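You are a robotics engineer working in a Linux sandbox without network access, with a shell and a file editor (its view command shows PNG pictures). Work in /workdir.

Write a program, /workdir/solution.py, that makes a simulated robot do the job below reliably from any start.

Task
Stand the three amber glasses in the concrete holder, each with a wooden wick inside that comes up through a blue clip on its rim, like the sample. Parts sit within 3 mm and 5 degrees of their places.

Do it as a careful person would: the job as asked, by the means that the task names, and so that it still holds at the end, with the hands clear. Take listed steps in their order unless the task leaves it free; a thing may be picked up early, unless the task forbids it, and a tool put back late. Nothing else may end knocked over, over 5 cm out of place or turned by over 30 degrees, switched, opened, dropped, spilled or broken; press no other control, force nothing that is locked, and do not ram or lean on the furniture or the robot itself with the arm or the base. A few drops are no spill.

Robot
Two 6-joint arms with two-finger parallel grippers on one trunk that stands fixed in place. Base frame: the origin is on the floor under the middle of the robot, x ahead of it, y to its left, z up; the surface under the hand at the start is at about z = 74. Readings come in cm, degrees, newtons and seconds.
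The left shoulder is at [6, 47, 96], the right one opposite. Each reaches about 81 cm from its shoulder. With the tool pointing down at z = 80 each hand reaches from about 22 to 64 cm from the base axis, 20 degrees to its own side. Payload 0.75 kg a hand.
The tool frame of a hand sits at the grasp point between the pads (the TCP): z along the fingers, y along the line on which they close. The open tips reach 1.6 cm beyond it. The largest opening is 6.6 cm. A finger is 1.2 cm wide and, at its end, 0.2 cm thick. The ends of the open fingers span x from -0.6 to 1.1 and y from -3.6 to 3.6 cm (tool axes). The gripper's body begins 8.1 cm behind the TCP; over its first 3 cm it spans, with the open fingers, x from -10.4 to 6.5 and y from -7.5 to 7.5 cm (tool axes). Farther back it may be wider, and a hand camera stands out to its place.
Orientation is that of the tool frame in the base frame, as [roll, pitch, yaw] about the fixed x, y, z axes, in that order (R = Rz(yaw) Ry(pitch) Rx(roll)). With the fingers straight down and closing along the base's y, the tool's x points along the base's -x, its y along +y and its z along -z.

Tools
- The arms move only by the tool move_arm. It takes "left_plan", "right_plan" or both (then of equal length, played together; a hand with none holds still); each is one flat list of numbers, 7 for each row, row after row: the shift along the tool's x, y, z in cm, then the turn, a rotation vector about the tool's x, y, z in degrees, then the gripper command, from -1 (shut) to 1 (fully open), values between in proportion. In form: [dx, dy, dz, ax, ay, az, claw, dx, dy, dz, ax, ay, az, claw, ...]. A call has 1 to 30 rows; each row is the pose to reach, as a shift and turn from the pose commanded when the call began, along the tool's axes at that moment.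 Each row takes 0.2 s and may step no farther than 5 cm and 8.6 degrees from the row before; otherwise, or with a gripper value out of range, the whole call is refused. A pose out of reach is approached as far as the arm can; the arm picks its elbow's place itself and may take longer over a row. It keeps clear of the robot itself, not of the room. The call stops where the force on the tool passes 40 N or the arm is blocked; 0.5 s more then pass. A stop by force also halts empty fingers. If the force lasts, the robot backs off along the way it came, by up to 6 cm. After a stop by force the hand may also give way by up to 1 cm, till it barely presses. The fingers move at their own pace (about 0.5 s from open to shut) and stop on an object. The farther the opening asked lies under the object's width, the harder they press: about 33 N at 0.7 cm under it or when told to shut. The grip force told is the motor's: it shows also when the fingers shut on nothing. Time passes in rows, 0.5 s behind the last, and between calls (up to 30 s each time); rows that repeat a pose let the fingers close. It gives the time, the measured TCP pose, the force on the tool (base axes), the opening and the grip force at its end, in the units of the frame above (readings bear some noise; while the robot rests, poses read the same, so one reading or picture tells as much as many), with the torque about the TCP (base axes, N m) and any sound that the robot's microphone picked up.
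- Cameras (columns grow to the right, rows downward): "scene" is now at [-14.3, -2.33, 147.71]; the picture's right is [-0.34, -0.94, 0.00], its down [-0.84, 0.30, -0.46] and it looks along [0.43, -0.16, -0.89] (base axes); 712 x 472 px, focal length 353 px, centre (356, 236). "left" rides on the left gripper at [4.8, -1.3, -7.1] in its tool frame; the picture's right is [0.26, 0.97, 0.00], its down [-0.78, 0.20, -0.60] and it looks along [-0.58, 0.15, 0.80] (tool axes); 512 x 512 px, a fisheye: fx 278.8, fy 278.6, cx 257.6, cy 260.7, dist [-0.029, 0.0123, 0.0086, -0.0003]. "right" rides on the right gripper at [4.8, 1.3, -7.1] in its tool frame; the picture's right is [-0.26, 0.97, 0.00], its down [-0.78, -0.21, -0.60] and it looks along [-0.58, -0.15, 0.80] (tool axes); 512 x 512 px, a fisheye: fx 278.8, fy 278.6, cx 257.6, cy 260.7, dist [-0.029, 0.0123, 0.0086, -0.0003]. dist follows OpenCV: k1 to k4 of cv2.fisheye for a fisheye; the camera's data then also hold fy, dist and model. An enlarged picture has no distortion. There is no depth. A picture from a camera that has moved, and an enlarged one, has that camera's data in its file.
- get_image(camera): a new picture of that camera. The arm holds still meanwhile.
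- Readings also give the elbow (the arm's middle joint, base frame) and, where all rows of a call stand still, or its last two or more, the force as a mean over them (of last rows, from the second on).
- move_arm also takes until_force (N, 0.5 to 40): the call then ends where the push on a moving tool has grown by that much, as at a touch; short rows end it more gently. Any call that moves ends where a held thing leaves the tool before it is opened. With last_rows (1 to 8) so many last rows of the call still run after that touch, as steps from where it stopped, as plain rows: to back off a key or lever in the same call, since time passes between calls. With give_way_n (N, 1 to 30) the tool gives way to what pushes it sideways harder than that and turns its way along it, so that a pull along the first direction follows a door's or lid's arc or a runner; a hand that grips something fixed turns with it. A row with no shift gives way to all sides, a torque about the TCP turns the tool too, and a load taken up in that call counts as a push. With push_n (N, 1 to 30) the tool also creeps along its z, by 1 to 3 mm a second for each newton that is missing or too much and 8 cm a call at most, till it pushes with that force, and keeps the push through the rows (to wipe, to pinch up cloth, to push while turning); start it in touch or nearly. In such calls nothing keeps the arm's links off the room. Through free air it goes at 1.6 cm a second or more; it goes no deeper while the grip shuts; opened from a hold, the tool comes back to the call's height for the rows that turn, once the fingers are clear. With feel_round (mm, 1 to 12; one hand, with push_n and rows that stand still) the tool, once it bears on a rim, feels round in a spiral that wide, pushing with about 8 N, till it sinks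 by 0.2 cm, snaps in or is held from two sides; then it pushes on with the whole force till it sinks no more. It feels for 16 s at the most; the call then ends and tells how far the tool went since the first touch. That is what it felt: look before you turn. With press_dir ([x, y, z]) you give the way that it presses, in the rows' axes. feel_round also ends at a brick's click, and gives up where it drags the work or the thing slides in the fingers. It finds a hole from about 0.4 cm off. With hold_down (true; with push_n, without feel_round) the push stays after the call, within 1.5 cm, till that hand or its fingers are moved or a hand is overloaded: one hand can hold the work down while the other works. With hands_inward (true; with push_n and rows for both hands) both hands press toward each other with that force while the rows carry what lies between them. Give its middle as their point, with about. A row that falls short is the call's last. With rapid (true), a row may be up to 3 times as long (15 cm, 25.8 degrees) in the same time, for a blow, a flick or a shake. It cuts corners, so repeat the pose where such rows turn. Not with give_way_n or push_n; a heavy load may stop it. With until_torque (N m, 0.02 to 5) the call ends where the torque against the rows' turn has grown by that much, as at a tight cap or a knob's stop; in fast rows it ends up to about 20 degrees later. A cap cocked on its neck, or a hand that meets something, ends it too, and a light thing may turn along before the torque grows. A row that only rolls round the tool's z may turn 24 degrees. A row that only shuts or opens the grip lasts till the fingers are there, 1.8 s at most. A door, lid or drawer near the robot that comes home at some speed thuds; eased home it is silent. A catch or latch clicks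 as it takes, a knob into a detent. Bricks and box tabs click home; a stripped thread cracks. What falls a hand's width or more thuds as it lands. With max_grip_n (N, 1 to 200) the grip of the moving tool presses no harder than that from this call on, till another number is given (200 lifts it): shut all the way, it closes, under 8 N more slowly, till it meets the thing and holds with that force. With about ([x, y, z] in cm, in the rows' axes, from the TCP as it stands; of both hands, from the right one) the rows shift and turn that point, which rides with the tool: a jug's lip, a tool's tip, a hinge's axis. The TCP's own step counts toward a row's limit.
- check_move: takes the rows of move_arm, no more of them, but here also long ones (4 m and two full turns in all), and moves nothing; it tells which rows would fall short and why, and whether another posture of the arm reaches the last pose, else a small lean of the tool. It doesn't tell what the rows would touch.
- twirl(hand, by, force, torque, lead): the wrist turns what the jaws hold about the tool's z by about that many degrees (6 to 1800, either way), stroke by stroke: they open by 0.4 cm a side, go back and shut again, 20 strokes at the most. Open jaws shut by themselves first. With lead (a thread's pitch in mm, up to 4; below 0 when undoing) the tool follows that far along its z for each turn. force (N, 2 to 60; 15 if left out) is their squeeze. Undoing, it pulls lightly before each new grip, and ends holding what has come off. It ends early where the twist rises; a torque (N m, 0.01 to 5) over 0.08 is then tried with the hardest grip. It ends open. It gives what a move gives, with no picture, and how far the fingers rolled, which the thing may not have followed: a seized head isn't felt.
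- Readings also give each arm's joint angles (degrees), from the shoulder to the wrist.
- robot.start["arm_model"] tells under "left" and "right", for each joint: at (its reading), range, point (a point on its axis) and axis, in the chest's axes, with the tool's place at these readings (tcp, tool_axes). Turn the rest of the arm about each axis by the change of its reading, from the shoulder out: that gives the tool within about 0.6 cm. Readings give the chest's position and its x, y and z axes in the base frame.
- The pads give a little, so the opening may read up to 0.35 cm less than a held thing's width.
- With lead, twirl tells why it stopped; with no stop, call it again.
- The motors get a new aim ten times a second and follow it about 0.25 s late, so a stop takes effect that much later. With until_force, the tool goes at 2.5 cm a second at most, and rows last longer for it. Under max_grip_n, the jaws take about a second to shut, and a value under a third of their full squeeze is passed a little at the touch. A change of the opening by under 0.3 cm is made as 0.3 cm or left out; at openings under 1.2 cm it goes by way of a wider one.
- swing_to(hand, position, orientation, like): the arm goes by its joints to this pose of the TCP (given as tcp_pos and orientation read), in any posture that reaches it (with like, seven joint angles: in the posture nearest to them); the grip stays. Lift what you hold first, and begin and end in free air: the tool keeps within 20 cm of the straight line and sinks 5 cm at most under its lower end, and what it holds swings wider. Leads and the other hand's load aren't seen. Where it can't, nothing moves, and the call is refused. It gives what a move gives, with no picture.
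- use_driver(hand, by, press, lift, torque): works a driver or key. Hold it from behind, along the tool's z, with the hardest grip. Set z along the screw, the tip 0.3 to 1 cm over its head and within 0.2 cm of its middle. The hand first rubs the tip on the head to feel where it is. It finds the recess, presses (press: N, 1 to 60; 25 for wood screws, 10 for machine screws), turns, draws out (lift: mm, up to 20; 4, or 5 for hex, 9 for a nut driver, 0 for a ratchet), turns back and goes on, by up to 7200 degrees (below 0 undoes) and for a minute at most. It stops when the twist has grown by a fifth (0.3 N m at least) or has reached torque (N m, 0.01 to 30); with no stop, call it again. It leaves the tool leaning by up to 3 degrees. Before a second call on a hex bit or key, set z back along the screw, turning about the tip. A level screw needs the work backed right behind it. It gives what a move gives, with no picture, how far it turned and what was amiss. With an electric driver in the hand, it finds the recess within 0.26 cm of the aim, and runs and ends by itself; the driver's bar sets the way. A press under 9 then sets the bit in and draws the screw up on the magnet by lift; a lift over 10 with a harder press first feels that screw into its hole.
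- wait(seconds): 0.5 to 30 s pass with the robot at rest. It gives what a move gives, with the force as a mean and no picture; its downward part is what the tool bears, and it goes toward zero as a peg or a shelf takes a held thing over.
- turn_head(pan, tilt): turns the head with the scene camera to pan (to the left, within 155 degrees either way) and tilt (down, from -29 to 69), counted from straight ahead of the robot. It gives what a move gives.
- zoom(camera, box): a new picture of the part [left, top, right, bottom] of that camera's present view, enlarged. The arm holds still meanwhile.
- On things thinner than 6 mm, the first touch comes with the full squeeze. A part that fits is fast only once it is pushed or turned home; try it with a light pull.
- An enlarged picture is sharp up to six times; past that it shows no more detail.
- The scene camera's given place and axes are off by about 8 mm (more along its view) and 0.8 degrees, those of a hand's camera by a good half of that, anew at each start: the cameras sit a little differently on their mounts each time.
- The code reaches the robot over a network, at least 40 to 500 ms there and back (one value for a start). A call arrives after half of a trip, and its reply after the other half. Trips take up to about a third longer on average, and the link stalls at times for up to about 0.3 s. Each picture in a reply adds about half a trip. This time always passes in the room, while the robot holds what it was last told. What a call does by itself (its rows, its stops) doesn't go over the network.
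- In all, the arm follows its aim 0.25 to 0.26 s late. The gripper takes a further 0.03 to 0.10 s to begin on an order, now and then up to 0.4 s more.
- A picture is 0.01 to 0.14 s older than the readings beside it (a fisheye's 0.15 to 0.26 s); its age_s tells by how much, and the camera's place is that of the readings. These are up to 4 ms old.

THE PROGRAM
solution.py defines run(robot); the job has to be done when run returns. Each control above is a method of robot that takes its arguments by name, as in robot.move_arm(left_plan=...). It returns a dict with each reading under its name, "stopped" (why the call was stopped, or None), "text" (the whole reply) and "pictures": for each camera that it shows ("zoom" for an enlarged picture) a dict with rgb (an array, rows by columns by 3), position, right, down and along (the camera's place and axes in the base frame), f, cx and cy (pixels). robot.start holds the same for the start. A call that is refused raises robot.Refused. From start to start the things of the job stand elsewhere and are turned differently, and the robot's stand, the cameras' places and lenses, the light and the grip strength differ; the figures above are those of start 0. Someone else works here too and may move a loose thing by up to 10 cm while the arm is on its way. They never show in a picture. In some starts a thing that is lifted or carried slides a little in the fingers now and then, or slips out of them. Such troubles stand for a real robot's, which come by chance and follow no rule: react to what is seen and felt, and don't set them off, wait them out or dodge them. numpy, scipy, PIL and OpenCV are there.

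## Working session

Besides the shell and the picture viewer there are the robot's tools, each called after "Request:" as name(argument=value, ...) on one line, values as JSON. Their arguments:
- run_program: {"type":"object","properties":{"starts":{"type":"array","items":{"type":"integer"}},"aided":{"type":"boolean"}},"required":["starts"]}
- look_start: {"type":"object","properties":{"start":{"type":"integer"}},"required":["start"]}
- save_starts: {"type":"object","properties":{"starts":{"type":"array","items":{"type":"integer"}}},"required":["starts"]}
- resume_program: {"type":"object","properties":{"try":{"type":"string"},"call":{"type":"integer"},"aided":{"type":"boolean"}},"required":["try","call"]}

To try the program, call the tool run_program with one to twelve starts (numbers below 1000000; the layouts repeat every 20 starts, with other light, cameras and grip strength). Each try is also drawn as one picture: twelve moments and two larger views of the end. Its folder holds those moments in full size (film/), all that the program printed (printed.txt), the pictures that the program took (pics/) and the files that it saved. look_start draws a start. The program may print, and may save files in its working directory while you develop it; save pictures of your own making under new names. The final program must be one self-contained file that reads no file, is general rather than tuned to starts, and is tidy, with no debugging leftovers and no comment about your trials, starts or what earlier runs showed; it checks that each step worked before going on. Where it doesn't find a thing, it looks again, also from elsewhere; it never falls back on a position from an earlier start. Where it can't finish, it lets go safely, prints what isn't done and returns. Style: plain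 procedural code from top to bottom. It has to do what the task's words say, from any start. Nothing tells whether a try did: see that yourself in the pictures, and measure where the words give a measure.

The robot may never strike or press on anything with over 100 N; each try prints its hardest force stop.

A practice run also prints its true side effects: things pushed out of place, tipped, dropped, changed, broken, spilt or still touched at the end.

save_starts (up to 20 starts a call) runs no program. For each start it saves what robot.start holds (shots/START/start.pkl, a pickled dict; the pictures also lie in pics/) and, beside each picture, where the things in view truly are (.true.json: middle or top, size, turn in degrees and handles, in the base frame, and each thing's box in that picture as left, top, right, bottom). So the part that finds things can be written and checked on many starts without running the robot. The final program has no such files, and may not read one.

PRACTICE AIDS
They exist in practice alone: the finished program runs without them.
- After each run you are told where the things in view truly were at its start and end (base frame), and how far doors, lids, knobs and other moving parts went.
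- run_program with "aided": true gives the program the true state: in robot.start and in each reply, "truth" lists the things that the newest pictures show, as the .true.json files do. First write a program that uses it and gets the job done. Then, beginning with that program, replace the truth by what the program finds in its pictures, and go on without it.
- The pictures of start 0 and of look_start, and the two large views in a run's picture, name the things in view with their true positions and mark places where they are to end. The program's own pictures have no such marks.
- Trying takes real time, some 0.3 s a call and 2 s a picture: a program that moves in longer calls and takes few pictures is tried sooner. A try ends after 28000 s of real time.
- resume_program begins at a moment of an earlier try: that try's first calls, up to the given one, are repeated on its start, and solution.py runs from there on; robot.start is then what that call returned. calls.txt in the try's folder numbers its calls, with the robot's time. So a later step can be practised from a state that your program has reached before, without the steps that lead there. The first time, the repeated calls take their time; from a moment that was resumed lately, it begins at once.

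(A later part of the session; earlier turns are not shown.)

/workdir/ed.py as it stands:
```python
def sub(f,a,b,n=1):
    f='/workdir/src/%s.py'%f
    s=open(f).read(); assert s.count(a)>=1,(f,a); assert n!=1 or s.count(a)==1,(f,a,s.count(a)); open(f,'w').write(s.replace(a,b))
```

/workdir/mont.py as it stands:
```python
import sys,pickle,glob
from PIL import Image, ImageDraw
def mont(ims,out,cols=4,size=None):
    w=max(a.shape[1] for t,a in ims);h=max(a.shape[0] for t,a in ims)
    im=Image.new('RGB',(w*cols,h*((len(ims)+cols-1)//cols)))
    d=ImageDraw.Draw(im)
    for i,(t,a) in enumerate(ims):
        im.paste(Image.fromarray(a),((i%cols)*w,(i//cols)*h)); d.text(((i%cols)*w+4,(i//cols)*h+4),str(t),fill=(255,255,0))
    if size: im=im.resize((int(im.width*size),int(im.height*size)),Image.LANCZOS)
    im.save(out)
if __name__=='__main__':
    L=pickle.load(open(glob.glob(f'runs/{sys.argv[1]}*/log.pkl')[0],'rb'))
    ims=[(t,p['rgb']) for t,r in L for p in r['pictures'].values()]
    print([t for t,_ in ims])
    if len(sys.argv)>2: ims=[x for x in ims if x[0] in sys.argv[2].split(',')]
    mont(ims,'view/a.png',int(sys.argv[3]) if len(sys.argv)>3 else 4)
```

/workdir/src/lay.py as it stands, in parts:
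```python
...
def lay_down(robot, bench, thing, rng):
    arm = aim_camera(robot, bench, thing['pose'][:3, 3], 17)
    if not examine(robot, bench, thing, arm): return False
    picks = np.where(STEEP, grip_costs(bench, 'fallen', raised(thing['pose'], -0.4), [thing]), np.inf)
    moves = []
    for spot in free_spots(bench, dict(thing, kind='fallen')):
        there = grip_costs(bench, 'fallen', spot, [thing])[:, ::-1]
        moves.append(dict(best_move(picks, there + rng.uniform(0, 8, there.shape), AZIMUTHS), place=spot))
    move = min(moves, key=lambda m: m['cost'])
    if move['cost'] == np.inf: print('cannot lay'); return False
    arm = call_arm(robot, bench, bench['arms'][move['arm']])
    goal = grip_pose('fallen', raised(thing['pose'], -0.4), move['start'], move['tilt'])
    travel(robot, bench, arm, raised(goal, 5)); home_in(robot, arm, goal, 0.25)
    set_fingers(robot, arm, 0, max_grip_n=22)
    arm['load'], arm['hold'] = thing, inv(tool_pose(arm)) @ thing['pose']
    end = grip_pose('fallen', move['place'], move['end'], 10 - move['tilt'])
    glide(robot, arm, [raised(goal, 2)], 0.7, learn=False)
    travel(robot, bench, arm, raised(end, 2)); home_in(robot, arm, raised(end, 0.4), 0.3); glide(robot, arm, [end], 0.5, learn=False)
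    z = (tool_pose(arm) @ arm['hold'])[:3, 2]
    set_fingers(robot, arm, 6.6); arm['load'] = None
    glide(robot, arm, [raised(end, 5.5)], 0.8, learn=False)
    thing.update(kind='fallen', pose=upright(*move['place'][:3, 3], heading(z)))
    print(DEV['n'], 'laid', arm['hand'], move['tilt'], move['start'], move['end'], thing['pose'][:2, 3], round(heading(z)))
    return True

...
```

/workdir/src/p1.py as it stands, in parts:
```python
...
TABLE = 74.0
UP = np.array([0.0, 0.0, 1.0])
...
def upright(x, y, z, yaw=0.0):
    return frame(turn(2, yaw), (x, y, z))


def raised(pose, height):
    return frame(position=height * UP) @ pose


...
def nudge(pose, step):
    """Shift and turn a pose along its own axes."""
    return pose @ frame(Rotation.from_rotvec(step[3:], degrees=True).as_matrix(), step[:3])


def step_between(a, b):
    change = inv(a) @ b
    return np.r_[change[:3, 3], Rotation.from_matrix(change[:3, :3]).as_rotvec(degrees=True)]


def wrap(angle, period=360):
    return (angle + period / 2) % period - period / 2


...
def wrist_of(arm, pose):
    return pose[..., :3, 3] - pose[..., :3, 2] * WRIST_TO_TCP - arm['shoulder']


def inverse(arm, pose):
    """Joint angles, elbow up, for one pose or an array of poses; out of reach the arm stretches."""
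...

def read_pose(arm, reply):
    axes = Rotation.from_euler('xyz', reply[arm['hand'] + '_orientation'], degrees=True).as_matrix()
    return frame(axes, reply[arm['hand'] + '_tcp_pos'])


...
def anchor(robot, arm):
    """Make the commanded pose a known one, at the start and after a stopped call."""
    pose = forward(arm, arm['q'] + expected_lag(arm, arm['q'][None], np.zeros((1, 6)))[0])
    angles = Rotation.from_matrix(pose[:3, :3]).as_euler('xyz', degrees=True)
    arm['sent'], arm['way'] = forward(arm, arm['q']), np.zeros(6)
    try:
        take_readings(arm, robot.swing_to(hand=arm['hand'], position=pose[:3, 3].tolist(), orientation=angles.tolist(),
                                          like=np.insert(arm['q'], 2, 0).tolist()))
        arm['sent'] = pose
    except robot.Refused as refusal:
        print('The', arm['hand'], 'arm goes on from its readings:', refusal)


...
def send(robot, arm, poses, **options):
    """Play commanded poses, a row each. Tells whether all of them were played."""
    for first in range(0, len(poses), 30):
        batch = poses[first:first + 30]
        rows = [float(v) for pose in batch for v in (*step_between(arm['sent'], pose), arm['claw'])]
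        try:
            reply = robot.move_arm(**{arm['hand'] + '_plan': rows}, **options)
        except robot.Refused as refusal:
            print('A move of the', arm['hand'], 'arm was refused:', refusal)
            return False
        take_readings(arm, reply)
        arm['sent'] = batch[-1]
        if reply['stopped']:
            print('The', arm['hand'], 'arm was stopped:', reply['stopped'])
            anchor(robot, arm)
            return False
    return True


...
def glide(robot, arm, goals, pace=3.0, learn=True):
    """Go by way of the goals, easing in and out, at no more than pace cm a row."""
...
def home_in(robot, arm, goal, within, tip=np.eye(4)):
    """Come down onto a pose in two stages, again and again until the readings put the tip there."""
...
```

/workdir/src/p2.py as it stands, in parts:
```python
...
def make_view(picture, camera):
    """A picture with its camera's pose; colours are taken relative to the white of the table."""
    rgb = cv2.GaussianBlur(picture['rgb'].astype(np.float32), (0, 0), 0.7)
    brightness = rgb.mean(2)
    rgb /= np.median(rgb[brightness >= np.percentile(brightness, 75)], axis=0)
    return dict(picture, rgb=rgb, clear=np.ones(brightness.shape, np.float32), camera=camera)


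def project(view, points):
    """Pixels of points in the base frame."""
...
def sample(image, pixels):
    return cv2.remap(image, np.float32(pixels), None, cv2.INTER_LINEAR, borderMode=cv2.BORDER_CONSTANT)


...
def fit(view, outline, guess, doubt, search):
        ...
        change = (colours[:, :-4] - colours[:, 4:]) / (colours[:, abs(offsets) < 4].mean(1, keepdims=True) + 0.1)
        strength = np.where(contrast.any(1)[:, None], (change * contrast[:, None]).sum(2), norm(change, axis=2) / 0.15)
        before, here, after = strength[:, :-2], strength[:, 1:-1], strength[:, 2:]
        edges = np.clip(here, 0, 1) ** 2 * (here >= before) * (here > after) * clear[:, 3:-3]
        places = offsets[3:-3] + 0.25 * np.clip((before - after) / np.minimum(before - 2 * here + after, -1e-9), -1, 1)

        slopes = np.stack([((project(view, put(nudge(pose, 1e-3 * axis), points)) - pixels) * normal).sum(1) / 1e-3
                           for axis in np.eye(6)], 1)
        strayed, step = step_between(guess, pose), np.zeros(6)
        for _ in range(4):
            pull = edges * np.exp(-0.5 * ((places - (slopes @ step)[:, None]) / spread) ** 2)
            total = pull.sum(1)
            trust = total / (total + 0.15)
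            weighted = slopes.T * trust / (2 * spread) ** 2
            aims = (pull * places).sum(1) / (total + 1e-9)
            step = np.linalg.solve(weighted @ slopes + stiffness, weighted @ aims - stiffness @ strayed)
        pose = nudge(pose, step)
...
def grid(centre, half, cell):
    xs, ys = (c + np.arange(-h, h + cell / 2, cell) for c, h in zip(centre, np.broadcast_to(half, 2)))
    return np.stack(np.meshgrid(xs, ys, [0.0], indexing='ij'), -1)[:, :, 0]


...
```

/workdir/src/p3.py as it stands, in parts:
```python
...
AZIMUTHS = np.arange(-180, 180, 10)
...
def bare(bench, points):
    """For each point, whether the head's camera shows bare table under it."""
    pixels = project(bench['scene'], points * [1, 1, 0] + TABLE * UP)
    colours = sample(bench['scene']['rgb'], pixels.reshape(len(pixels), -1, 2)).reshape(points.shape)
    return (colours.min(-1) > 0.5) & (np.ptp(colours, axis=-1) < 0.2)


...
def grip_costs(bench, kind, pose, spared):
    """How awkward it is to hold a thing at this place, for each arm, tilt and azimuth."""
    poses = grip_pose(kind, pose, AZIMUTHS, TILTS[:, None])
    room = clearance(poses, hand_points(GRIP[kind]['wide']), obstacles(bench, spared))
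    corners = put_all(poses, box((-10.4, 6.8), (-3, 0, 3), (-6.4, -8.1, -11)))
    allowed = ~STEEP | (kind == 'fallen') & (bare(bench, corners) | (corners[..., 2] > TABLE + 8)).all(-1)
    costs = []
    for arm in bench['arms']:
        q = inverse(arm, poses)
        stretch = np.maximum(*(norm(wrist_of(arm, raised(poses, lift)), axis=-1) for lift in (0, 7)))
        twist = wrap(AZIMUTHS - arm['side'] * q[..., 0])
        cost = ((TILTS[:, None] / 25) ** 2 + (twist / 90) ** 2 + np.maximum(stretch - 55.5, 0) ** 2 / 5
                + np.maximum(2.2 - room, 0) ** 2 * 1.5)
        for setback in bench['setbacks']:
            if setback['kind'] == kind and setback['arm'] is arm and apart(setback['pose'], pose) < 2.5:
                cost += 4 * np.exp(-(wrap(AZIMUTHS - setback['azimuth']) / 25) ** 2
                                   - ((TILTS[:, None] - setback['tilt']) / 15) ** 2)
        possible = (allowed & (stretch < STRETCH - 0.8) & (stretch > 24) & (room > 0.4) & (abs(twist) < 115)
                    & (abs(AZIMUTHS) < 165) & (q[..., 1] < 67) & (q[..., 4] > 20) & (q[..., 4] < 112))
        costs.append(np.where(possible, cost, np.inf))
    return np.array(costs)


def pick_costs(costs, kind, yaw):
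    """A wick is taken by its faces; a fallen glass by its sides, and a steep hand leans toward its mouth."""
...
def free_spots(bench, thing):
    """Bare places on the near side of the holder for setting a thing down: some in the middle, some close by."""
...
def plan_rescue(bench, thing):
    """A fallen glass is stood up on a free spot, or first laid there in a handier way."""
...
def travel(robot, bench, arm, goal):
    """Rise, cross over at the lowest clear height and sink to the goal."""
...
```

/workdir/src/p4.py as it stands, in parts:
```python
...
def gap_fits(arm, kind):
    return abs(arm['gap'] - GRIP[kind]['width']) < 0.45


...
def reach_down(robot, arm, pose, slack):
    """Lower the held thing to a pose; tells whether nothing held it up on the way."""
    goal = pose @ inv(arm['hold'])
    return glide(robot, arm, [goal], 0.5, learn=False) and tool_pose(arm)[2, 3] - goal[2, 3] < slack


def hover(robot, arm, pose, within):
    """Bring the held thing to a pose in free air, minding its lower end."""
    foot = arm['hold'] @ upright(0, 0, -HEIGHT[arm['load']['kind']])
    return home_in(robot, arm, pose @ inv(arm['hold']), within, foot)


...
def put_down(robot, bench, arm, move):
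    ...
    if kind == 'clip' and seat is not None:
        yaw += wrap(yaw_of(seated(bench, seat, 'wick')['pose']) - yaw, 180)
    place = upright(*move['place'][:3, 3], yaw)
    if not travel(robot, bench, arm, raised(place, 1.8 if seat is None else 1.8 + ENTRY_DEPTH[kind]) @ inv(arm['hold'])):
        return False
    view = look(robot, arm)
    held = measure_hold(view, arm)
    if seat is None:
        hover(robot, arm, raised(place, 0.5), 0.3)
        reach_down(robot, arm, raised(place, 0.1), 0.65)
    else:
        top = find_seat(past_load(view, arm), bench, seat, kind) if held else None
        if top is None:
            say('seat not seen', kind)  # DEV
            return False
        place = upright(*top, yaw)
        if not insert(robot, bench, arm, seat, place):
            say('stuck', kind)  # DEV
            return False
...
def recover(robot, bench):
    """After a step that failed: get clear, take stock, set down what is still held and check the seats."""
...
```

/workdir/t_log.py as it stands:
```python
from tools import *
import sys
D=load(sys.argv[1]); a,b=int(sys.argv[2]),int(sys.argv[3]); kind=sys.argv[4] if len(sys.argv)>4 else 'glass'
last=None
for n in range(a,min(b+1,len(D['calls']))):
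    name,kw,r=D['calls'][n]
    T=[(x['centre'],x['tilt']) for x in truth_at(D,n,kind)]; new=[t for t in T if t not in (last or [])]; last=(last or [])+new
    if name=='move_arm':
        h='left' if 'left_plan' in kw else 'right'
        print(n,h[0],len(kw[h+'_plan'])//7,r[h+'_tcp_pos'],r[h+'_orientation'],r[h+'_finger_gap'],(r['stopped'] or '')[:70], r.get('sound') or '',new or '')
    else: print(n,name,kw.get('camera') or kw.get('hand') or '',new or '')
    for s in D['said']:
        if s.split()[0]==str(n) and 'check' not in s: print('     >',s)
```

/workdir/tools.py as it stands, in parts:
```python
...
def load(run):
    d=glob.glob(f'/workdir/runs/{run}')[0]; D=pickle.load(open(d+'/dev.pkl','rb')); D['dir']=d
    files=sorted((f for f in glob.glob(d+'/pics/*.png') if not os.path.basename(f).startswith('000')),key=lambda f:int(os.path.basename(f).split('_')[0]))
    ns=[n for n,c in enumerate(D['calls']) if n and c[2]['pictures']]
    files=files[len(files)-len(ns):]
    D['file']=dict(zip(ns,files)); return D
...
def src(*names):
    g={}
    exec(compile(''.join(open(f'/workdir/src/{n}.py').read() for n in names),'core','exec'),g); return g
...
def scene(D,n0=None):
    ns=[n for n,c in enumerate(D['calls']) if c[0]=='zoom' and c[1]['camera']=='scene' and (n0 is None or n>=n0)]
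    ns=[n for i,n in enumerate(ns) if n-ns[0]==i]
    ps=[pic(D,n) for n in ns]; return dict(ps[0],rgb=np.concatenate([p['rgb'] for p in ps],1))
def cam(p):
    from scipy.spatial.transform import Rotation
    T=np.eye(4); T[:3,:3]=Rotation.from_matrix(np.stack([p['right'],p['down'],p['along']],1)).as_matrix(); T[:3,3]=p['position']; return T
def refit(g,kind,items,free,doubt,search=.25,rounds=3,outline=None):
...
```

```bash
cd /workdir; python3 - <<'E'
from ed import sub
sub('p1','''    """Play commanded poses, a row each. Tells whether all of them were played."""
    for first in range(0, len(poses), 30):
        batch = poses[first:first + 30]
''','''    """Play commanded poses, a row each, or more for a long step. Tells whether all of them were played."""
    path = [arm['sent']]
    for pose in poses:
        step = step_between(path[-1], pose)
        count = int(max(norm(step[:3]) / 4.5, norm(step[3:]) / 8)) + 1
        path += [nudge(path[-1], step * k / count) for k in range(1, count + 1)]
    for first in range(1, len(path), 30):
        batch = path[first:first + 30]
''')
sub('p1','''        if reply['stopped']:
            print('The', arm['hand'], 'arm was stopped:', reply['stopped'])
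''','''        short = step_between(read_pose(arm, reply), arm['sent'])
        if reply['stopped'] or norm(short[:3]) > 5 or norm(short[3:]) > 8:
            print('The', arm['hand'], 'arm did not finish a move:', reply['stopped'] or 'it fell short')
''')
sub('p3','''        q = inverse(arm, poses)
        stretch = np.maximum(*(norm(wrist_of(arm, raised(poses, lift)), axis=-1) for lift in (0, 7)))
        twist = wrap(AZIMUTHS - arm['side'] * q[..., 0])
''','''        ends = np.array([poses, raised(poses, 7)])
        waist, shoulder, _, roll, pitch, _ = np.moveaxis(inverse(arm, ends), -1, 0)
        stretch = norm(wrist_of(arm, ends), axis=-1).max(0)
        twist = wrap(AZIMUTHS - arm['side'] * waist[0])
''')
sub('p3','''                    & (abs(AZIMUTHS) < 165) & (q[..., 1] < 67) & (q[..., 4] > 20) & (q[..., 4] < 112))''',
'''                    & (abs(AZIMUTHS) < 165) & ((shoulder < 67) & (abs(roll) < 80) & (pitch > 20) & (pitch < 112)).all(0))''')
sub('p4','''        hover(robot, arm, raised(place, 0.5), 0.3)
        reach_down(robot, arm, raised(place, 0.1), 0.65)
''','''        if not (hover(robot, arm, raised(place, 0.5), 0.3) and reach_down(robot, arm, raised(place, 0.1), 1.2)):
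            return False
''')
s=open('/workdir/src/lay.py').read()
s=s.replace("""    glide(robot, arm, [raised(goal, 2)], 0.7, learn=False)
    travel(robot, bench, arm, raised(end, 2)); home_in(robot, arm, raised(end, 0.4), 0.3); glide(robot, arm, [end], 0.5, learn=False)
""","""    if not (gap_fits(arm, 'glass') and glide(robot, arm, [raised(goal, 2)], 0.7, learn=False) and travel(robot, bench, arm, raised(end, 2))
            and home_in(robot, arm, raised(end, 0.4), 0.3) and glide(robot, arm, [end], 0.5, learn=False)):
        recover(robot, bench); return False
""")
open('/workdir/src/lay.py','w').write(s)
from tools import *
g=src('p1'); 
mx=[]
for d in glob.glob('runs/019_*')+glob.glob('runs/021_*'):
    D=load(os.path.basename(d)); sent={}
    for name,kw,r in D['calls']:
        if name=='swing_to': sent[kw['hand']]=g['frame'](g['Rotation'].from_euler('xyz',kw['orientation'],degrees=True).as_matrix(),kw['position'])
        if name=='move_arm':
            h='left' if 'left_plan' in kw else 'right'; P=np.reshape(kw[h+'_plan'],(-1,7)); sent[h]=g['nudge'](sent[h],P[-1,:6])
            s=g['step_between'](g['read_pose'](dict(hand=h),r),sent[h])
            if not r['stopped']: mx.append((np.linalg.norm(s[:3]),np.linalg.norm(s[3:])))
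print(len(mx),np.percentile(mx,[50,99,99.9,100],axis=0))
E
python3 t_log.py 022_start12 88 106 | cut -c1-170
```

```text
2847 [[0.93 1.24]
 [3.36 3.49]
 [3.71 3.77]
 [3.86 3.9 ]]
88 get_image left [([53.8, 30.2, 76.9], 0), ([40.8, 18.9, 78.2], 90), ([40.4, 34.7, 76.5], 90)]
89 l 30 [49.97, 23.65, 88.56] [-175.4, 27.6, 118.9] 4.9   [([49.8, 23.5, 86.7], 68)]
90 l 30 [40.69, 15.46, 92.35] [178.4, -39.0, -113.0] 4.9   [([39.8, 14.0, 90.7], 4)]
91 l 18 [41.52, 13.72, 79.84] [178.4, -41.9, -107.1] 4.9   [([40.6, 12.5, 78.2], 2)]
92 get_image left 
93 l 6 [41.59, 13.92, 79.6] [178.4, -42.6, -107.1] 4.9   [([40.6, 12.7, 77.9], 1)]
94 l 7 [41.64, 13.97, 78.78] [178.5, -42.6, -107.0] 4.9   [([40.7, 12.7, 77.2], 1)]
95 l 7 [41.77, 13.86, 78.55] [178.9, -42.8, -107.1] 4.9   [([40.8, 12.6, 76.9], 1)]
96 l 2 [41.73, 13.83, 78.5] [178.9, -42.9, -107.2] 6.0   [([40.8, 12.6, 76.9], 0)]
97 l 16 [41.68, 13.95, 83.81] [178.3, -42.7, -106.9] 6.0   
98 l 2 [41.63, 13.96, 83.87] [178.3, -42.8, -107.0] 6.6   
99 get_image left 
100 l 30 [36.82, 21.0, 87.96] [-178.4, -3.0, 160.2] 6.6   
101 l 14 [37.24, 17.54, 88.88] [-177.9, 7.3, 137.8] 6.6   
102 get_image left 
     > 102 glass [41. 12.] left 30 0
103 l 2 [37.23, 17.54, 88.89] [-177.9, 7.3, 137.8] 6.6   
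104 l 20 [41.2, 13.81, 83.05] [179.5, 27.4, 163.4] 6.6   [([39.9, 7.1, 76.9], 0)]
105 get_image left 
     > 105 TROUBLE
106 l 25 [33.07, 42.07, 103.04] [-178.4, -2.8, -178.8] 6.6   
```

```bash
cd /workdir; sed -i 's/norm(short\[:3\]) > 5/norm(short[:3]) > 6/' src/p1.py; cat src/p1.py src/p2.py src/p3.py src/p4.py src/dev.py src/lay.py > solution.py; python3 -m py_compile solution.py
```

```text
(no output)
```

Request:
run_program(starts=[3,118,1,2], aided=true)

```text
start 3: the program ran to its end; ended at 651 s after 232 calls; force stops 0; side effects: none; picture: runs/023_start3/film.png
truly, at the start (base frame, cm): amber glass middle [52.2, 38.1, 76.9], turned -1.0 degrees; wooden wick middle [45.0, -7.9, 79.4], turned -80.0 degrees; blue centring clip middle [35.2, 6.2, 75.1], turned 21.0 degrees; amber glass middle [42.8, 35.1, 76.9], turned -147.0 degrees; wooden wick middle [45.2, -12.1, 79.4], turned -100.0 degrees; blue centring clip middle [37.4, -23.0, 75.1], turned 69.0 degrees; amber glass middle [34.6, 35.7, 76.9], turned -168.0 degrees; wooden wick middle [45.3, -16.3, 79.4], turned -73.0 degrees; blue centring clip middle [34.8, -2.1, 75.1], turned -104.0 degrees; wick rack middle [45.2, -12.1, 74.9], turned -88.0 degrees; glued sample middle [43.4, 48.5, 79.5], turned -97.0 degrees; grey concrete holder middle [50.5, 13.0, 75.1], turned -90.0 degrees; desk socket switch middle [62.3, -15.5, 77.0], turned to 12.0 degrees (shut -12.0, open 12.0); green felt pad middle [63.0, 25.0, 75.1]; warming table plug middle [62.6, -19.7, 78.0], turned 90.0 degrees; gift box lid middle [65.0, 44.5, 77.1], turned 86.0 degrees
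truly, at the end (base frame, cm): amber glass middle [37.0, 15.6, 76.5], turned -20.0 degrees; wooden wick middle [45.0, -7.9, 79.4], turned -80.0 degrees; blue centring clip middle [35.2, 6.2, 75.1], turned 21.0 degrees; amber glass middle [35.9, -10.2, 76.5], turned 180.0 degrees; wooden wick middle [45.2, -12.1, 79.4], turned -100.0 degrees; blue centring clip middle [37.4, -23.0, 75.1], turned 69.0 degrees; amber glass middle [36.1, 25.8, 76.5], turned -70.0 degrees; wooden wick middle [45.3, -16.3, 79.4], turned -73.0 degrees; blue centring clip middle [34.8, -2.1, 75.1], turned -104.0 degrees; glued sample middle [43.4, 48.5, 79.5], turned -97.0 degrees; gift box lid middle [65.0, 44.5, 77.1], turned 86.0 degrees; brown gift box middle [65.0, 44.5, 75.7], turned 86.0 degrees; wick rack middle [45.2, -12.1, 74.9], turned -88.0 degrees; black bottle cap middle [71.0, 31.0, 83.2], turned 74.0 degrees; grey concrete holder middle [50.5, 13.0, 75.1], turned -90.0 degrees; green felt pad middle [63.0, 25.0, 75.1]
truly, parts that move: desk socket switch turns from -12 (shut) to 12 (open) degrees: 12 at the start, 12 to 12 on the way, 12 at the end
49 laid left -40 -140 -110.0 [35.25 16.  ] 70
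67 laid left 50 -90 20.0 [35.25 26.  ] 20
82 laid left -40 -20 -90.0 [ 35.25 -10.  ] 90
92 fallen [35.79 26.17 79.09] 21.58825149762242 21.26014653805262
92 TROUBLE
101 fallen [35.82 26.16 79.08] 21.555105363671696 21.18620295476263
101 TROUBLE
110 fallen [35.74 26.12 79.1 ] 21.399959035447374 21.20405870143649
110 TROUBLE
119 fallen [35.8  26.18 79.11] 21.316209759585348 21.093572063088548
119 TROUBLE
128 fallen [35.83 26.15 79.09] 21.746693021958624 21.088825697404882
128 TROUBLE
137 fallen [35.77 26.17 79.09] 21.57528256495561 21.21883873534434
137 TROUBLE
146 fallen [35.78 26.16 79.1 ] 21.681163810857637 21.2385845140533
146 TROUBLE
155 fallen [35.78 26.14 79.09] 21.62050438963523 21.109114151906585
155 TROUBLE
164 fallen [35.79 26.16 79.08] 21.643688334526562 21.08525876490875
164 TROUBLE
173 fallen [35.82 26.16 79.09] 21.404387771881243 21.171016620119357
173 TROUBLE
182 fallen [35.83 26.13 79.08] 21.768476785022795 21.2036985266802
182 TROUBLE
191 fallen [35.81 26.18 79.11] 21.59113699278319 21.151244394401658
191 TROUBLE
200 fallen [35.78 26.16 79.1 ] 21.601740152301698 21.07310302551609
200 TROUBLE
209 fallen [35.84 26.19 79.11] 21.268747978227182 21.04721402216634
209 TROUBLE
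218 fallen [35.81 26.15 79.12] 21.598790352649907 21.119344484764945
218 TROUBLE
227 fallen [35.81 26.15 79.09] 21.634617196825676 21.01059427196725
227 TROUBLE
calls 232 cpu 112

start 118: the program ran to its end; ended at 499 s after 196 calls; force stops 0; side effects: none; picture: runs/023_start118/film.png
truly, at the start (base frame, cm): amber glass middle [55.9, 22.4, 76.9], turned 64.0 degrees; wooden wick middle [46.2, -15.3, 79.4], turned -68.0 degrees; blue centring clip middle [40.3, 11.8, 75.1], turned 18.0 degrees; amber glass middle [36.6, 28.0, 76.9], turned 4.0 degrees; wooden wick middle [47.2, -19.4, 79.4], turned -88.0 degrees; blue centring clip middle [38.0, -14.4, 75.1], turned 144.0 degrees; amber glass middle [39.5, -1.1, 76.9], turned 125.0 degrees; wooden wick middle [48.2, -23.5, 79.4], turned -61.0 degrees; blue centring clip middle [47.8, -37.4, 75.1], turned 2.0 degrees; wick rack middle [47.2, -19.4, 74.9], turned -76.0 degrees; desk socket switch middle [62.3, -25.5, 77.0], turned to 12.0 degrees (shut -12.0, open 12.0); warming table plug middle [62.6, -29.7, 78.0], turned 90.0 degrees; grey concrete holder middle [50.5, 3.0, 75.1], turned -90.0 degrees
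truly, at the end (base frame, cm): amber glass middle [50.4, 11.3, 78.1], turned -26.0 degrees; wooden wick middle [46.2, -15.3, 79.4], turned -68.0 degrees; blue centring clip middle [40.3, 11.8, 75.1], turned 18.0 degrees; amber glass middle [50.4, -5.2, 78.1], turned -12.0 degrees; wooden wick middle [47.2, -19.4, 79.4], turned -88.0 degrees; blue centring clip middle [38.0, -14.4, 75.1], turned 144.0 degrees; amber glass middle [50.5, 3.1, 78.1], turned 134.0 degrees; wooden wick middle [48.2, -23.5, 79.4], turned -61.0 degrees; blue centring clip middle [47.8, -37.4, 75.1], turned 2.0 degrees; glued sample middle [45.0, 37.8, 79.5], turned -84.0 degrees; wick rack middle [47.2, -19.4, 74.9], turned -76.0 degrees; warming table plug middle [62.6, -29.7, 78.0], turned 90.0 degrees; gift box lid middle [65.0, 34.5, 77.1], turned 86.0 degrees; desk socket switch middle [62.3, -25.5, 77.0], turned to 12.0 degrees (shut -12.0, open 12.0); brown gift box middle [65.0, 34.5, 75.7], turned 86.0 degrees
truly, parts that move: desk socket switch turns from -12 (shut) to 12 (open) degrees: 12 at the start, 12 to 12 on the way, 12 at the end; brown clothes peg jaw turns from 0 (shut) to 12 (open) degrees: -0 at the start, -0 to -0 on the way, -0 at the end
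cannot lay
43 lost glass [36.27 27.77 79.74]
63 laid left 50 20 -30.0 [35.06 28.  ] -29
137 fallen [36.01 28.18 79.14] -29.565312960067192 -30.1745175316451
137 TROUBLE
151 fallen [35.99 28.2  79.17] -29.6272776261216 -30.075463419815875
151 fallen [36. 28.] left -40 None
calls 196 cpu 30

start 1: the program ran to its end; ended at 687 s after 233 calls; force stops 0; side effects: none; picture: runs/023_start1/film.png
truly, at the start (base frame, cm): amber glass middle [41.8, 36.2, 76.9], turned 145.0 degrees; wooden wick middle [46.6, -4.3, 79.4], turned -78.0 degrees; blue centring clip middle [32.5, -17.7, 75.1], turned 33.0 degrees; amber glass middle [31.3, 17.1, 76.9], turned -38.0 degrees; wooden wick middle [46.9, -8.5, 79.4], turned -98.0 degrees; blue centring clip middle [33.8, -0.6, 75.1], turned -153.0 degrees; amber glass middle [32.6, 38.4, 76.9], turned -42.0 degrees; wooden wick middle [47.2, -12.6, 79.4], turned -71.0 degrees; blue centring clip middle [47.4, -26.2, 75.1], turned -159.0 degrees; wick rack middle [46.9, -8.5, 74.9], turned -86.0 degrees; desk socket switch middle [57.3, -15.5, 77.0], turned to 12.0 degrees (shut -12.0, open 12.0); warming table plug middle [57.6, -19.7, 78.0], turned 90.0 degrees; grey concrete holder middle [45.5, 13.0, 75.1], turned -90.0 degrees; green felt pad middle [58.0, 25.0, 75.1]; black bottle cap middle [66.0, 31.0, 83.2], turned 74.0 degrees; glued sample middle [46.1, 46.0, 79.5], turned -90.0 degrees
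truly, at the end (base frame, cm): amber glass middle [45.5, 13.0, 78.1], turned -51.0 degrees; wooden wick middle [46.6, -4.3, 79.4], turned -78.0 degrees; blue centring clip middle [32.5, -17.7, 75.1], turned 33.0 degrees; amber glass middle [45.4, 4.8, 78.1], turned -36.0 degrees; wooden wick middle [46.9, -8.5, 79.4], turned -98.0 degrees; blue centring clip middle [33.8, -0.6, 75.1], turned -153.0 degrees; amber glass middle [45.5, 21.2, 78.1], turned 69.0 degrees; wooden wick middle [47.2, -12.6, 79.4], turned -71.0 degrees; blue centring clip middle [47.4, -26.2, 75.1], turned -159.0 degrees; glued sample middle [46.1, 46.0, 79.5], turned -90.0 degrees; gift box lid middle [60.0, 44.5, 77.1], turned 86.0 degrees; brown gift box middle [60.0, 44.5, 75.7], turned 86.0 degrees; black bottle cap middle [66.0, 31.0, 83.2], turned 74.0 degrees; green felt pad middle [58.0, 25.0, 75.1]; warming table plug middle [57.6, -19.7, 78.0], turned 90.0 degrees; grey concrete holder middle [45.5, 13.0, 75.1], turned -90.0 degrees
truly, parts that move: desk socket switch turns from -12 (shut) to 12 (open) degrees: 12 at the start, 12 to 12 on the way, 12 at the end; scale power key slides from 0 (shut) to 2 (open) mm: -0 at the start, -0 to -0 on the way, -0 at the end; scale tare key slides from 0 (shut) to 2 (open) mm: -0 at the start, -0 to -0 on the way, -0 at the end; brown clothes peg jaw turns from 0 (shut) to 12 (open) degrees: -0 at the start, -0 to -0 on the way, -0 at the end
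48 laid left 50 -110 -80.0 [30.45 26.  ] -81
66 laid left -40 80 -40.0 [ 38.45 -14.  ] 140
83 laid left 50 70 0.0 [36.45 32.  ] 1
92 fallen [30.53 25.98 79.33] -80.09974739874326 -80.350164059066
92 fallen [31. 26.] left -40 None
138 fallen [36.36 32.16 79.36] 0.6049915325435364 0.24198948343030957
138 fallen [36. 32.] left -40 None
185 fallen [ 38.11 -13.46  79.37] 138.89114359980928 140.26660676381331
185 fallen [ 38. -13.] left 50 None
calls 233 cpu 29

start 2: the program ran to its end; ended at 669 s after 260 calls; force stops 0; side effects: none; picture: runs/023_start2/film.png
truly, at the start (base frame, cm): amber glass middle [52.3, 20.4, 76.9], turned -91.0 degrees; wooden wick middle [53.9, -22.5, 79.4], turned -88.0 degrees; blue centring clip middle [36.8, -6.3, 75.1], turned 14.0 degrees; amber glass middle [36.6, 10.3, 76.9], turned -64.0 degrees; wooden wick middle [53.4, -26.7, 79.4], turned -108.0 degrees; blue centring clip middle [45.0, -21.8, 75.1], turned 25.0 degrees; amber glass middle [35.2, 27.9, 76.9], turned 105.0 degrees; wooden wick middle [53.0, -30.8, 79.4], turned -81.0 degrees; blue centring clip middle [45.5, -31.9, 75.1], turned -105.0 degrees; wick rack middle [53.4, -26.7, 74.9], turned -96.0 degrees; grey concrete holder middle [50.5, -2.0, 75.1], turned -90.0 degrees; desk socket switch middle [62.3, -30.5, 77.0], turned to 12.0 degrees (shut -12.0, open 12.0); warming table plug middle [62.6, -34.7, 78.0], turned 90.0 degrees; glued sample middle [48.2, 31.5, 79.5], turned -77.0 degrees
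truly, at the end (base frame, cm): amber glass middle [50.4, 6.3, 78.1], turned 128.0 degrees; wooden wick middle [53.9, -22.5, 79.4], turned -88.0 degrees; blue centring clip middle [36.8, -6.3, 75.1], turned 14.0 degrees; amber glass middle [50.5, -1.9, 78.1], turned -67.0 degrees; wooden wick middle [53.4, -26.7, 79.4], turned -108.0 degrees; blue centring clip middle [45.0, -21.8, 75.1], turned 25.0 degrees; amber glass middle [50.6, -10.2, 78.1], turned 74.0 degrees; wooden wick middle [53.0, -30.8, 79.4], turned -81.0 degrees; blue centring clip middle [45.5, -31.9, 75.1], turned -105.0 degrees; glued sample middle [48.2, 31.5, 79.5], turned -77.0 degrees; wick rack middle [53.4, -26.7, 74.9], turned -96.0 degrees; warming table plug middle [62.6, -34.7, 78.0], turned 90.0 degrees; desk socket switch middle [62.3, -30.5, 77.0], turned to 12.0 degrees (shut -12.0, open 12.0); gift box lid middle [65.0, 29.5, 77.1], turned 86.0 degrees; brown gift box middle [65.0, 29.5, 75.7], turned 86.0 degrees
truly, parts that move: desk socket switch turns from -12 (shut) to 12 (open) degrees: 12 at the start, 12 to 12 on the way, 12 at the end; brown clothes peg jaw turns from 0 (shut) to 12 (open) degrees: -0 at the start, -0 to -0 on the way, -0 at the end
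49 laid right 50 90 70.0 [ 35.35 -16.  ] 70
66 laid left 50 20 -80.0 [35.35 18.  ] -79
82 laid left 50 -100 -70.0 [33.35 38.  ] -72
92 fallen [ 35.71 -15.89  79.19] 70.51850364363956 69.70482387762978
92 fallen [ 36. -16.] right -40 None
142 fallen [33.04 37.98 79.33] -70.5979685905545 -71.22297152605245
142 fallen [33. 38.] left -40 None
168 fallen [35.59 17.89 79.24] -80.93581269203813 -80.9655983945128
168 fallen [36. 18.] left 0 None
189 fallen [41. 12.] left -40 None
203 hold lost glass 0.28 4.9
calls 260 cpu 32
```

```bash
cd /workdir; cat > t_res.py <<'E'
from tools import *
g=src('p1','p2','p3','p4'); globals().update(g)
def bench_at(D,k):
    c,B=[(c,kw['bench']) for t,c,kw in D['notes'] if t=='survey'][k]
    p=scene(D,max(n for n,x in enumerate(D['calls'][:c+1]) if x[0]=='zoom')-1); C=cam(p); C[:3,3]+=B['scene_shift']; B['scene']=make_view(p,C); return B
if __name__=='__main__':
    D=load('023_start3'); B=bench_at(D,1)
    t=[t for t in B['things'] if t['kind']=='glass'][0]; t.update(kind='fallen',pose=upright(35.8,26.2,79.1,21.4))
    print([(t['kind'],t['pose'][:2,3].round().tolist()) for t in B['things']])
    picks=pick_costs(grip_costs(B,'fallen',t['pose'],[t]),'fallen',21.4); print(np.argwhere(np.isfinite(picks)).tolist())
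    for s in free_spots(B,t):
        c=grip_costs(B,'fallen',s,[t]); print(s[:2,3],[[AZIMUTHS[np.isfinite(c[a,i])].tolist() for i in (0,-1)] for a in (0,1)])
    print(plan_rescue(B,t))
    v=B['scene']; P=grid((42,5),(20,50),.25)+TABLE*UP
    im=(np.clip(sample(v['rgb'],project(v,P)),0,1)*255).astype(np.uint8); b=bare(B,P); im2=im.copy(); im2[~b]=(255,0,0)
    Image.fromarray(np.concatenate([im[::-1,::-1],im2[::-1,::-1]])).resize((1203,966)).save('view/a.png')
E
python3 t_res.py
```

```text
[('fallen', [36.0, 26.0]), ('glass', [37.0, 27.0]), ('glass', [37.0, 17.0]), ('wick', [45.0, -16.0]), ('wick', [45.0, -8.0]), ('wick', [45.0, -12.0]), ('clip', [37.0, -23.0]), ('clip', [34.0, -2.0]), ('clip', [35.0, 6.0])]
[[0, 0, 20], [0, 1, 20], [0, 2, 20], [0, 3, 20], [0, 4, 20], [0, 5, 20], [0, 6, 20], [0, 7, 20], [0, 8, 20]]
[ 33.25 -34.  ] [[[], []], [[-90, -80, -70, -60, -50, -40, -30, -20, -10, 0, 10, 20, 30, 40, 70, 90], [90, 100, 110]]]
[35.25 36.  ] [[[-10, 0, 10, 20], [-80]], [[], []]]
[41.25  0.  ] [[[], []], [[], []]]
[41.25 10.  ] [[[], []], [[], [90, 100]]]
[41.25 36.  ] [[[-40, -30, -20, -10, 0, 10], []], [[], []]]
[ 43.25 -32.  ] [[[], []], [[-110, -100, -90, -80, -70, -60, -50, -40, -30, -20, -10, 0, 10, 20, 30, 40, 110, 120], [80, 90, 100, 110]]]
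{'cost': np.float64(13.428784853209336), 'arm': np.int64(0), 'tilt': np.int64(-40), 'start': np.int64(20), 'end': np.float64(-80.0), 'place': array([[ 1.  , -0.  ,  0.  , 35.25],
       [ 0.  ,  1.  ,  0.  , 36.  ],
       [ 0.  ,  0.  ,  1.  , 79.8 ],
       [ 0.  ,  0.  ,  0.  ,  1.  ]]), 'stand': True, 'seat': None}
```

View /workdir/view/a.png

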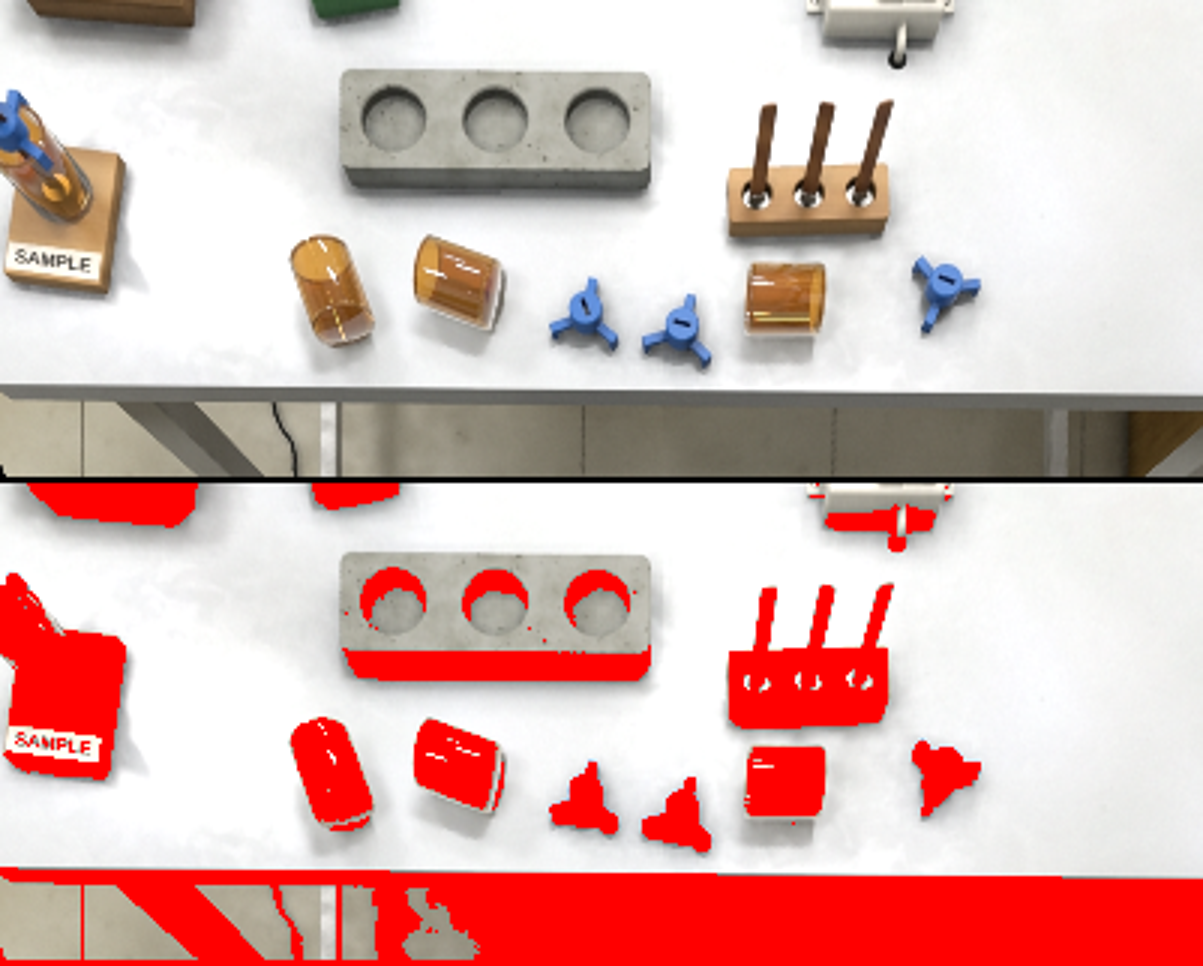

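```bash
cd /workdir; cat > t_bare.py <<'E'
from t_res import *
ims=[]
for d in sorted(glob.glob('runs/019_*')+glob.glob('runs/017_*')+glob.glob('runs/023_*')):
    D=load(os.path.basename(d))
    try: B=bench_at(D,0)
    except Exception as e: print(d,e); continue
    v=B['scene']; hx,hy=B['holder'][:2,3]
    P=grid((hx-10,hy),(18,55),.5)+TABLE*UP; c=sample(v['rgb'],project(v,P)); m=c.min(2)
    im=(np.clip(c,0,1)*255).astype(np.uint8); im[(m<.7)&(m>.5)]=(255,255,0); im[m<=.5]=(255,0,0); im[(m>=.7)&(np.ptp(c,axis=2)>.2)]=(0,0,255)
    ims.append((d[9:],cv2.resize(im[::-1,::-1],None,fx=1.5,fy=1.5,interpolation=cv2.INTER_NEAREST)))
mont(ims,'view/a.png',4)
E
python3 t_bare.py
```

```text
(no output)
```

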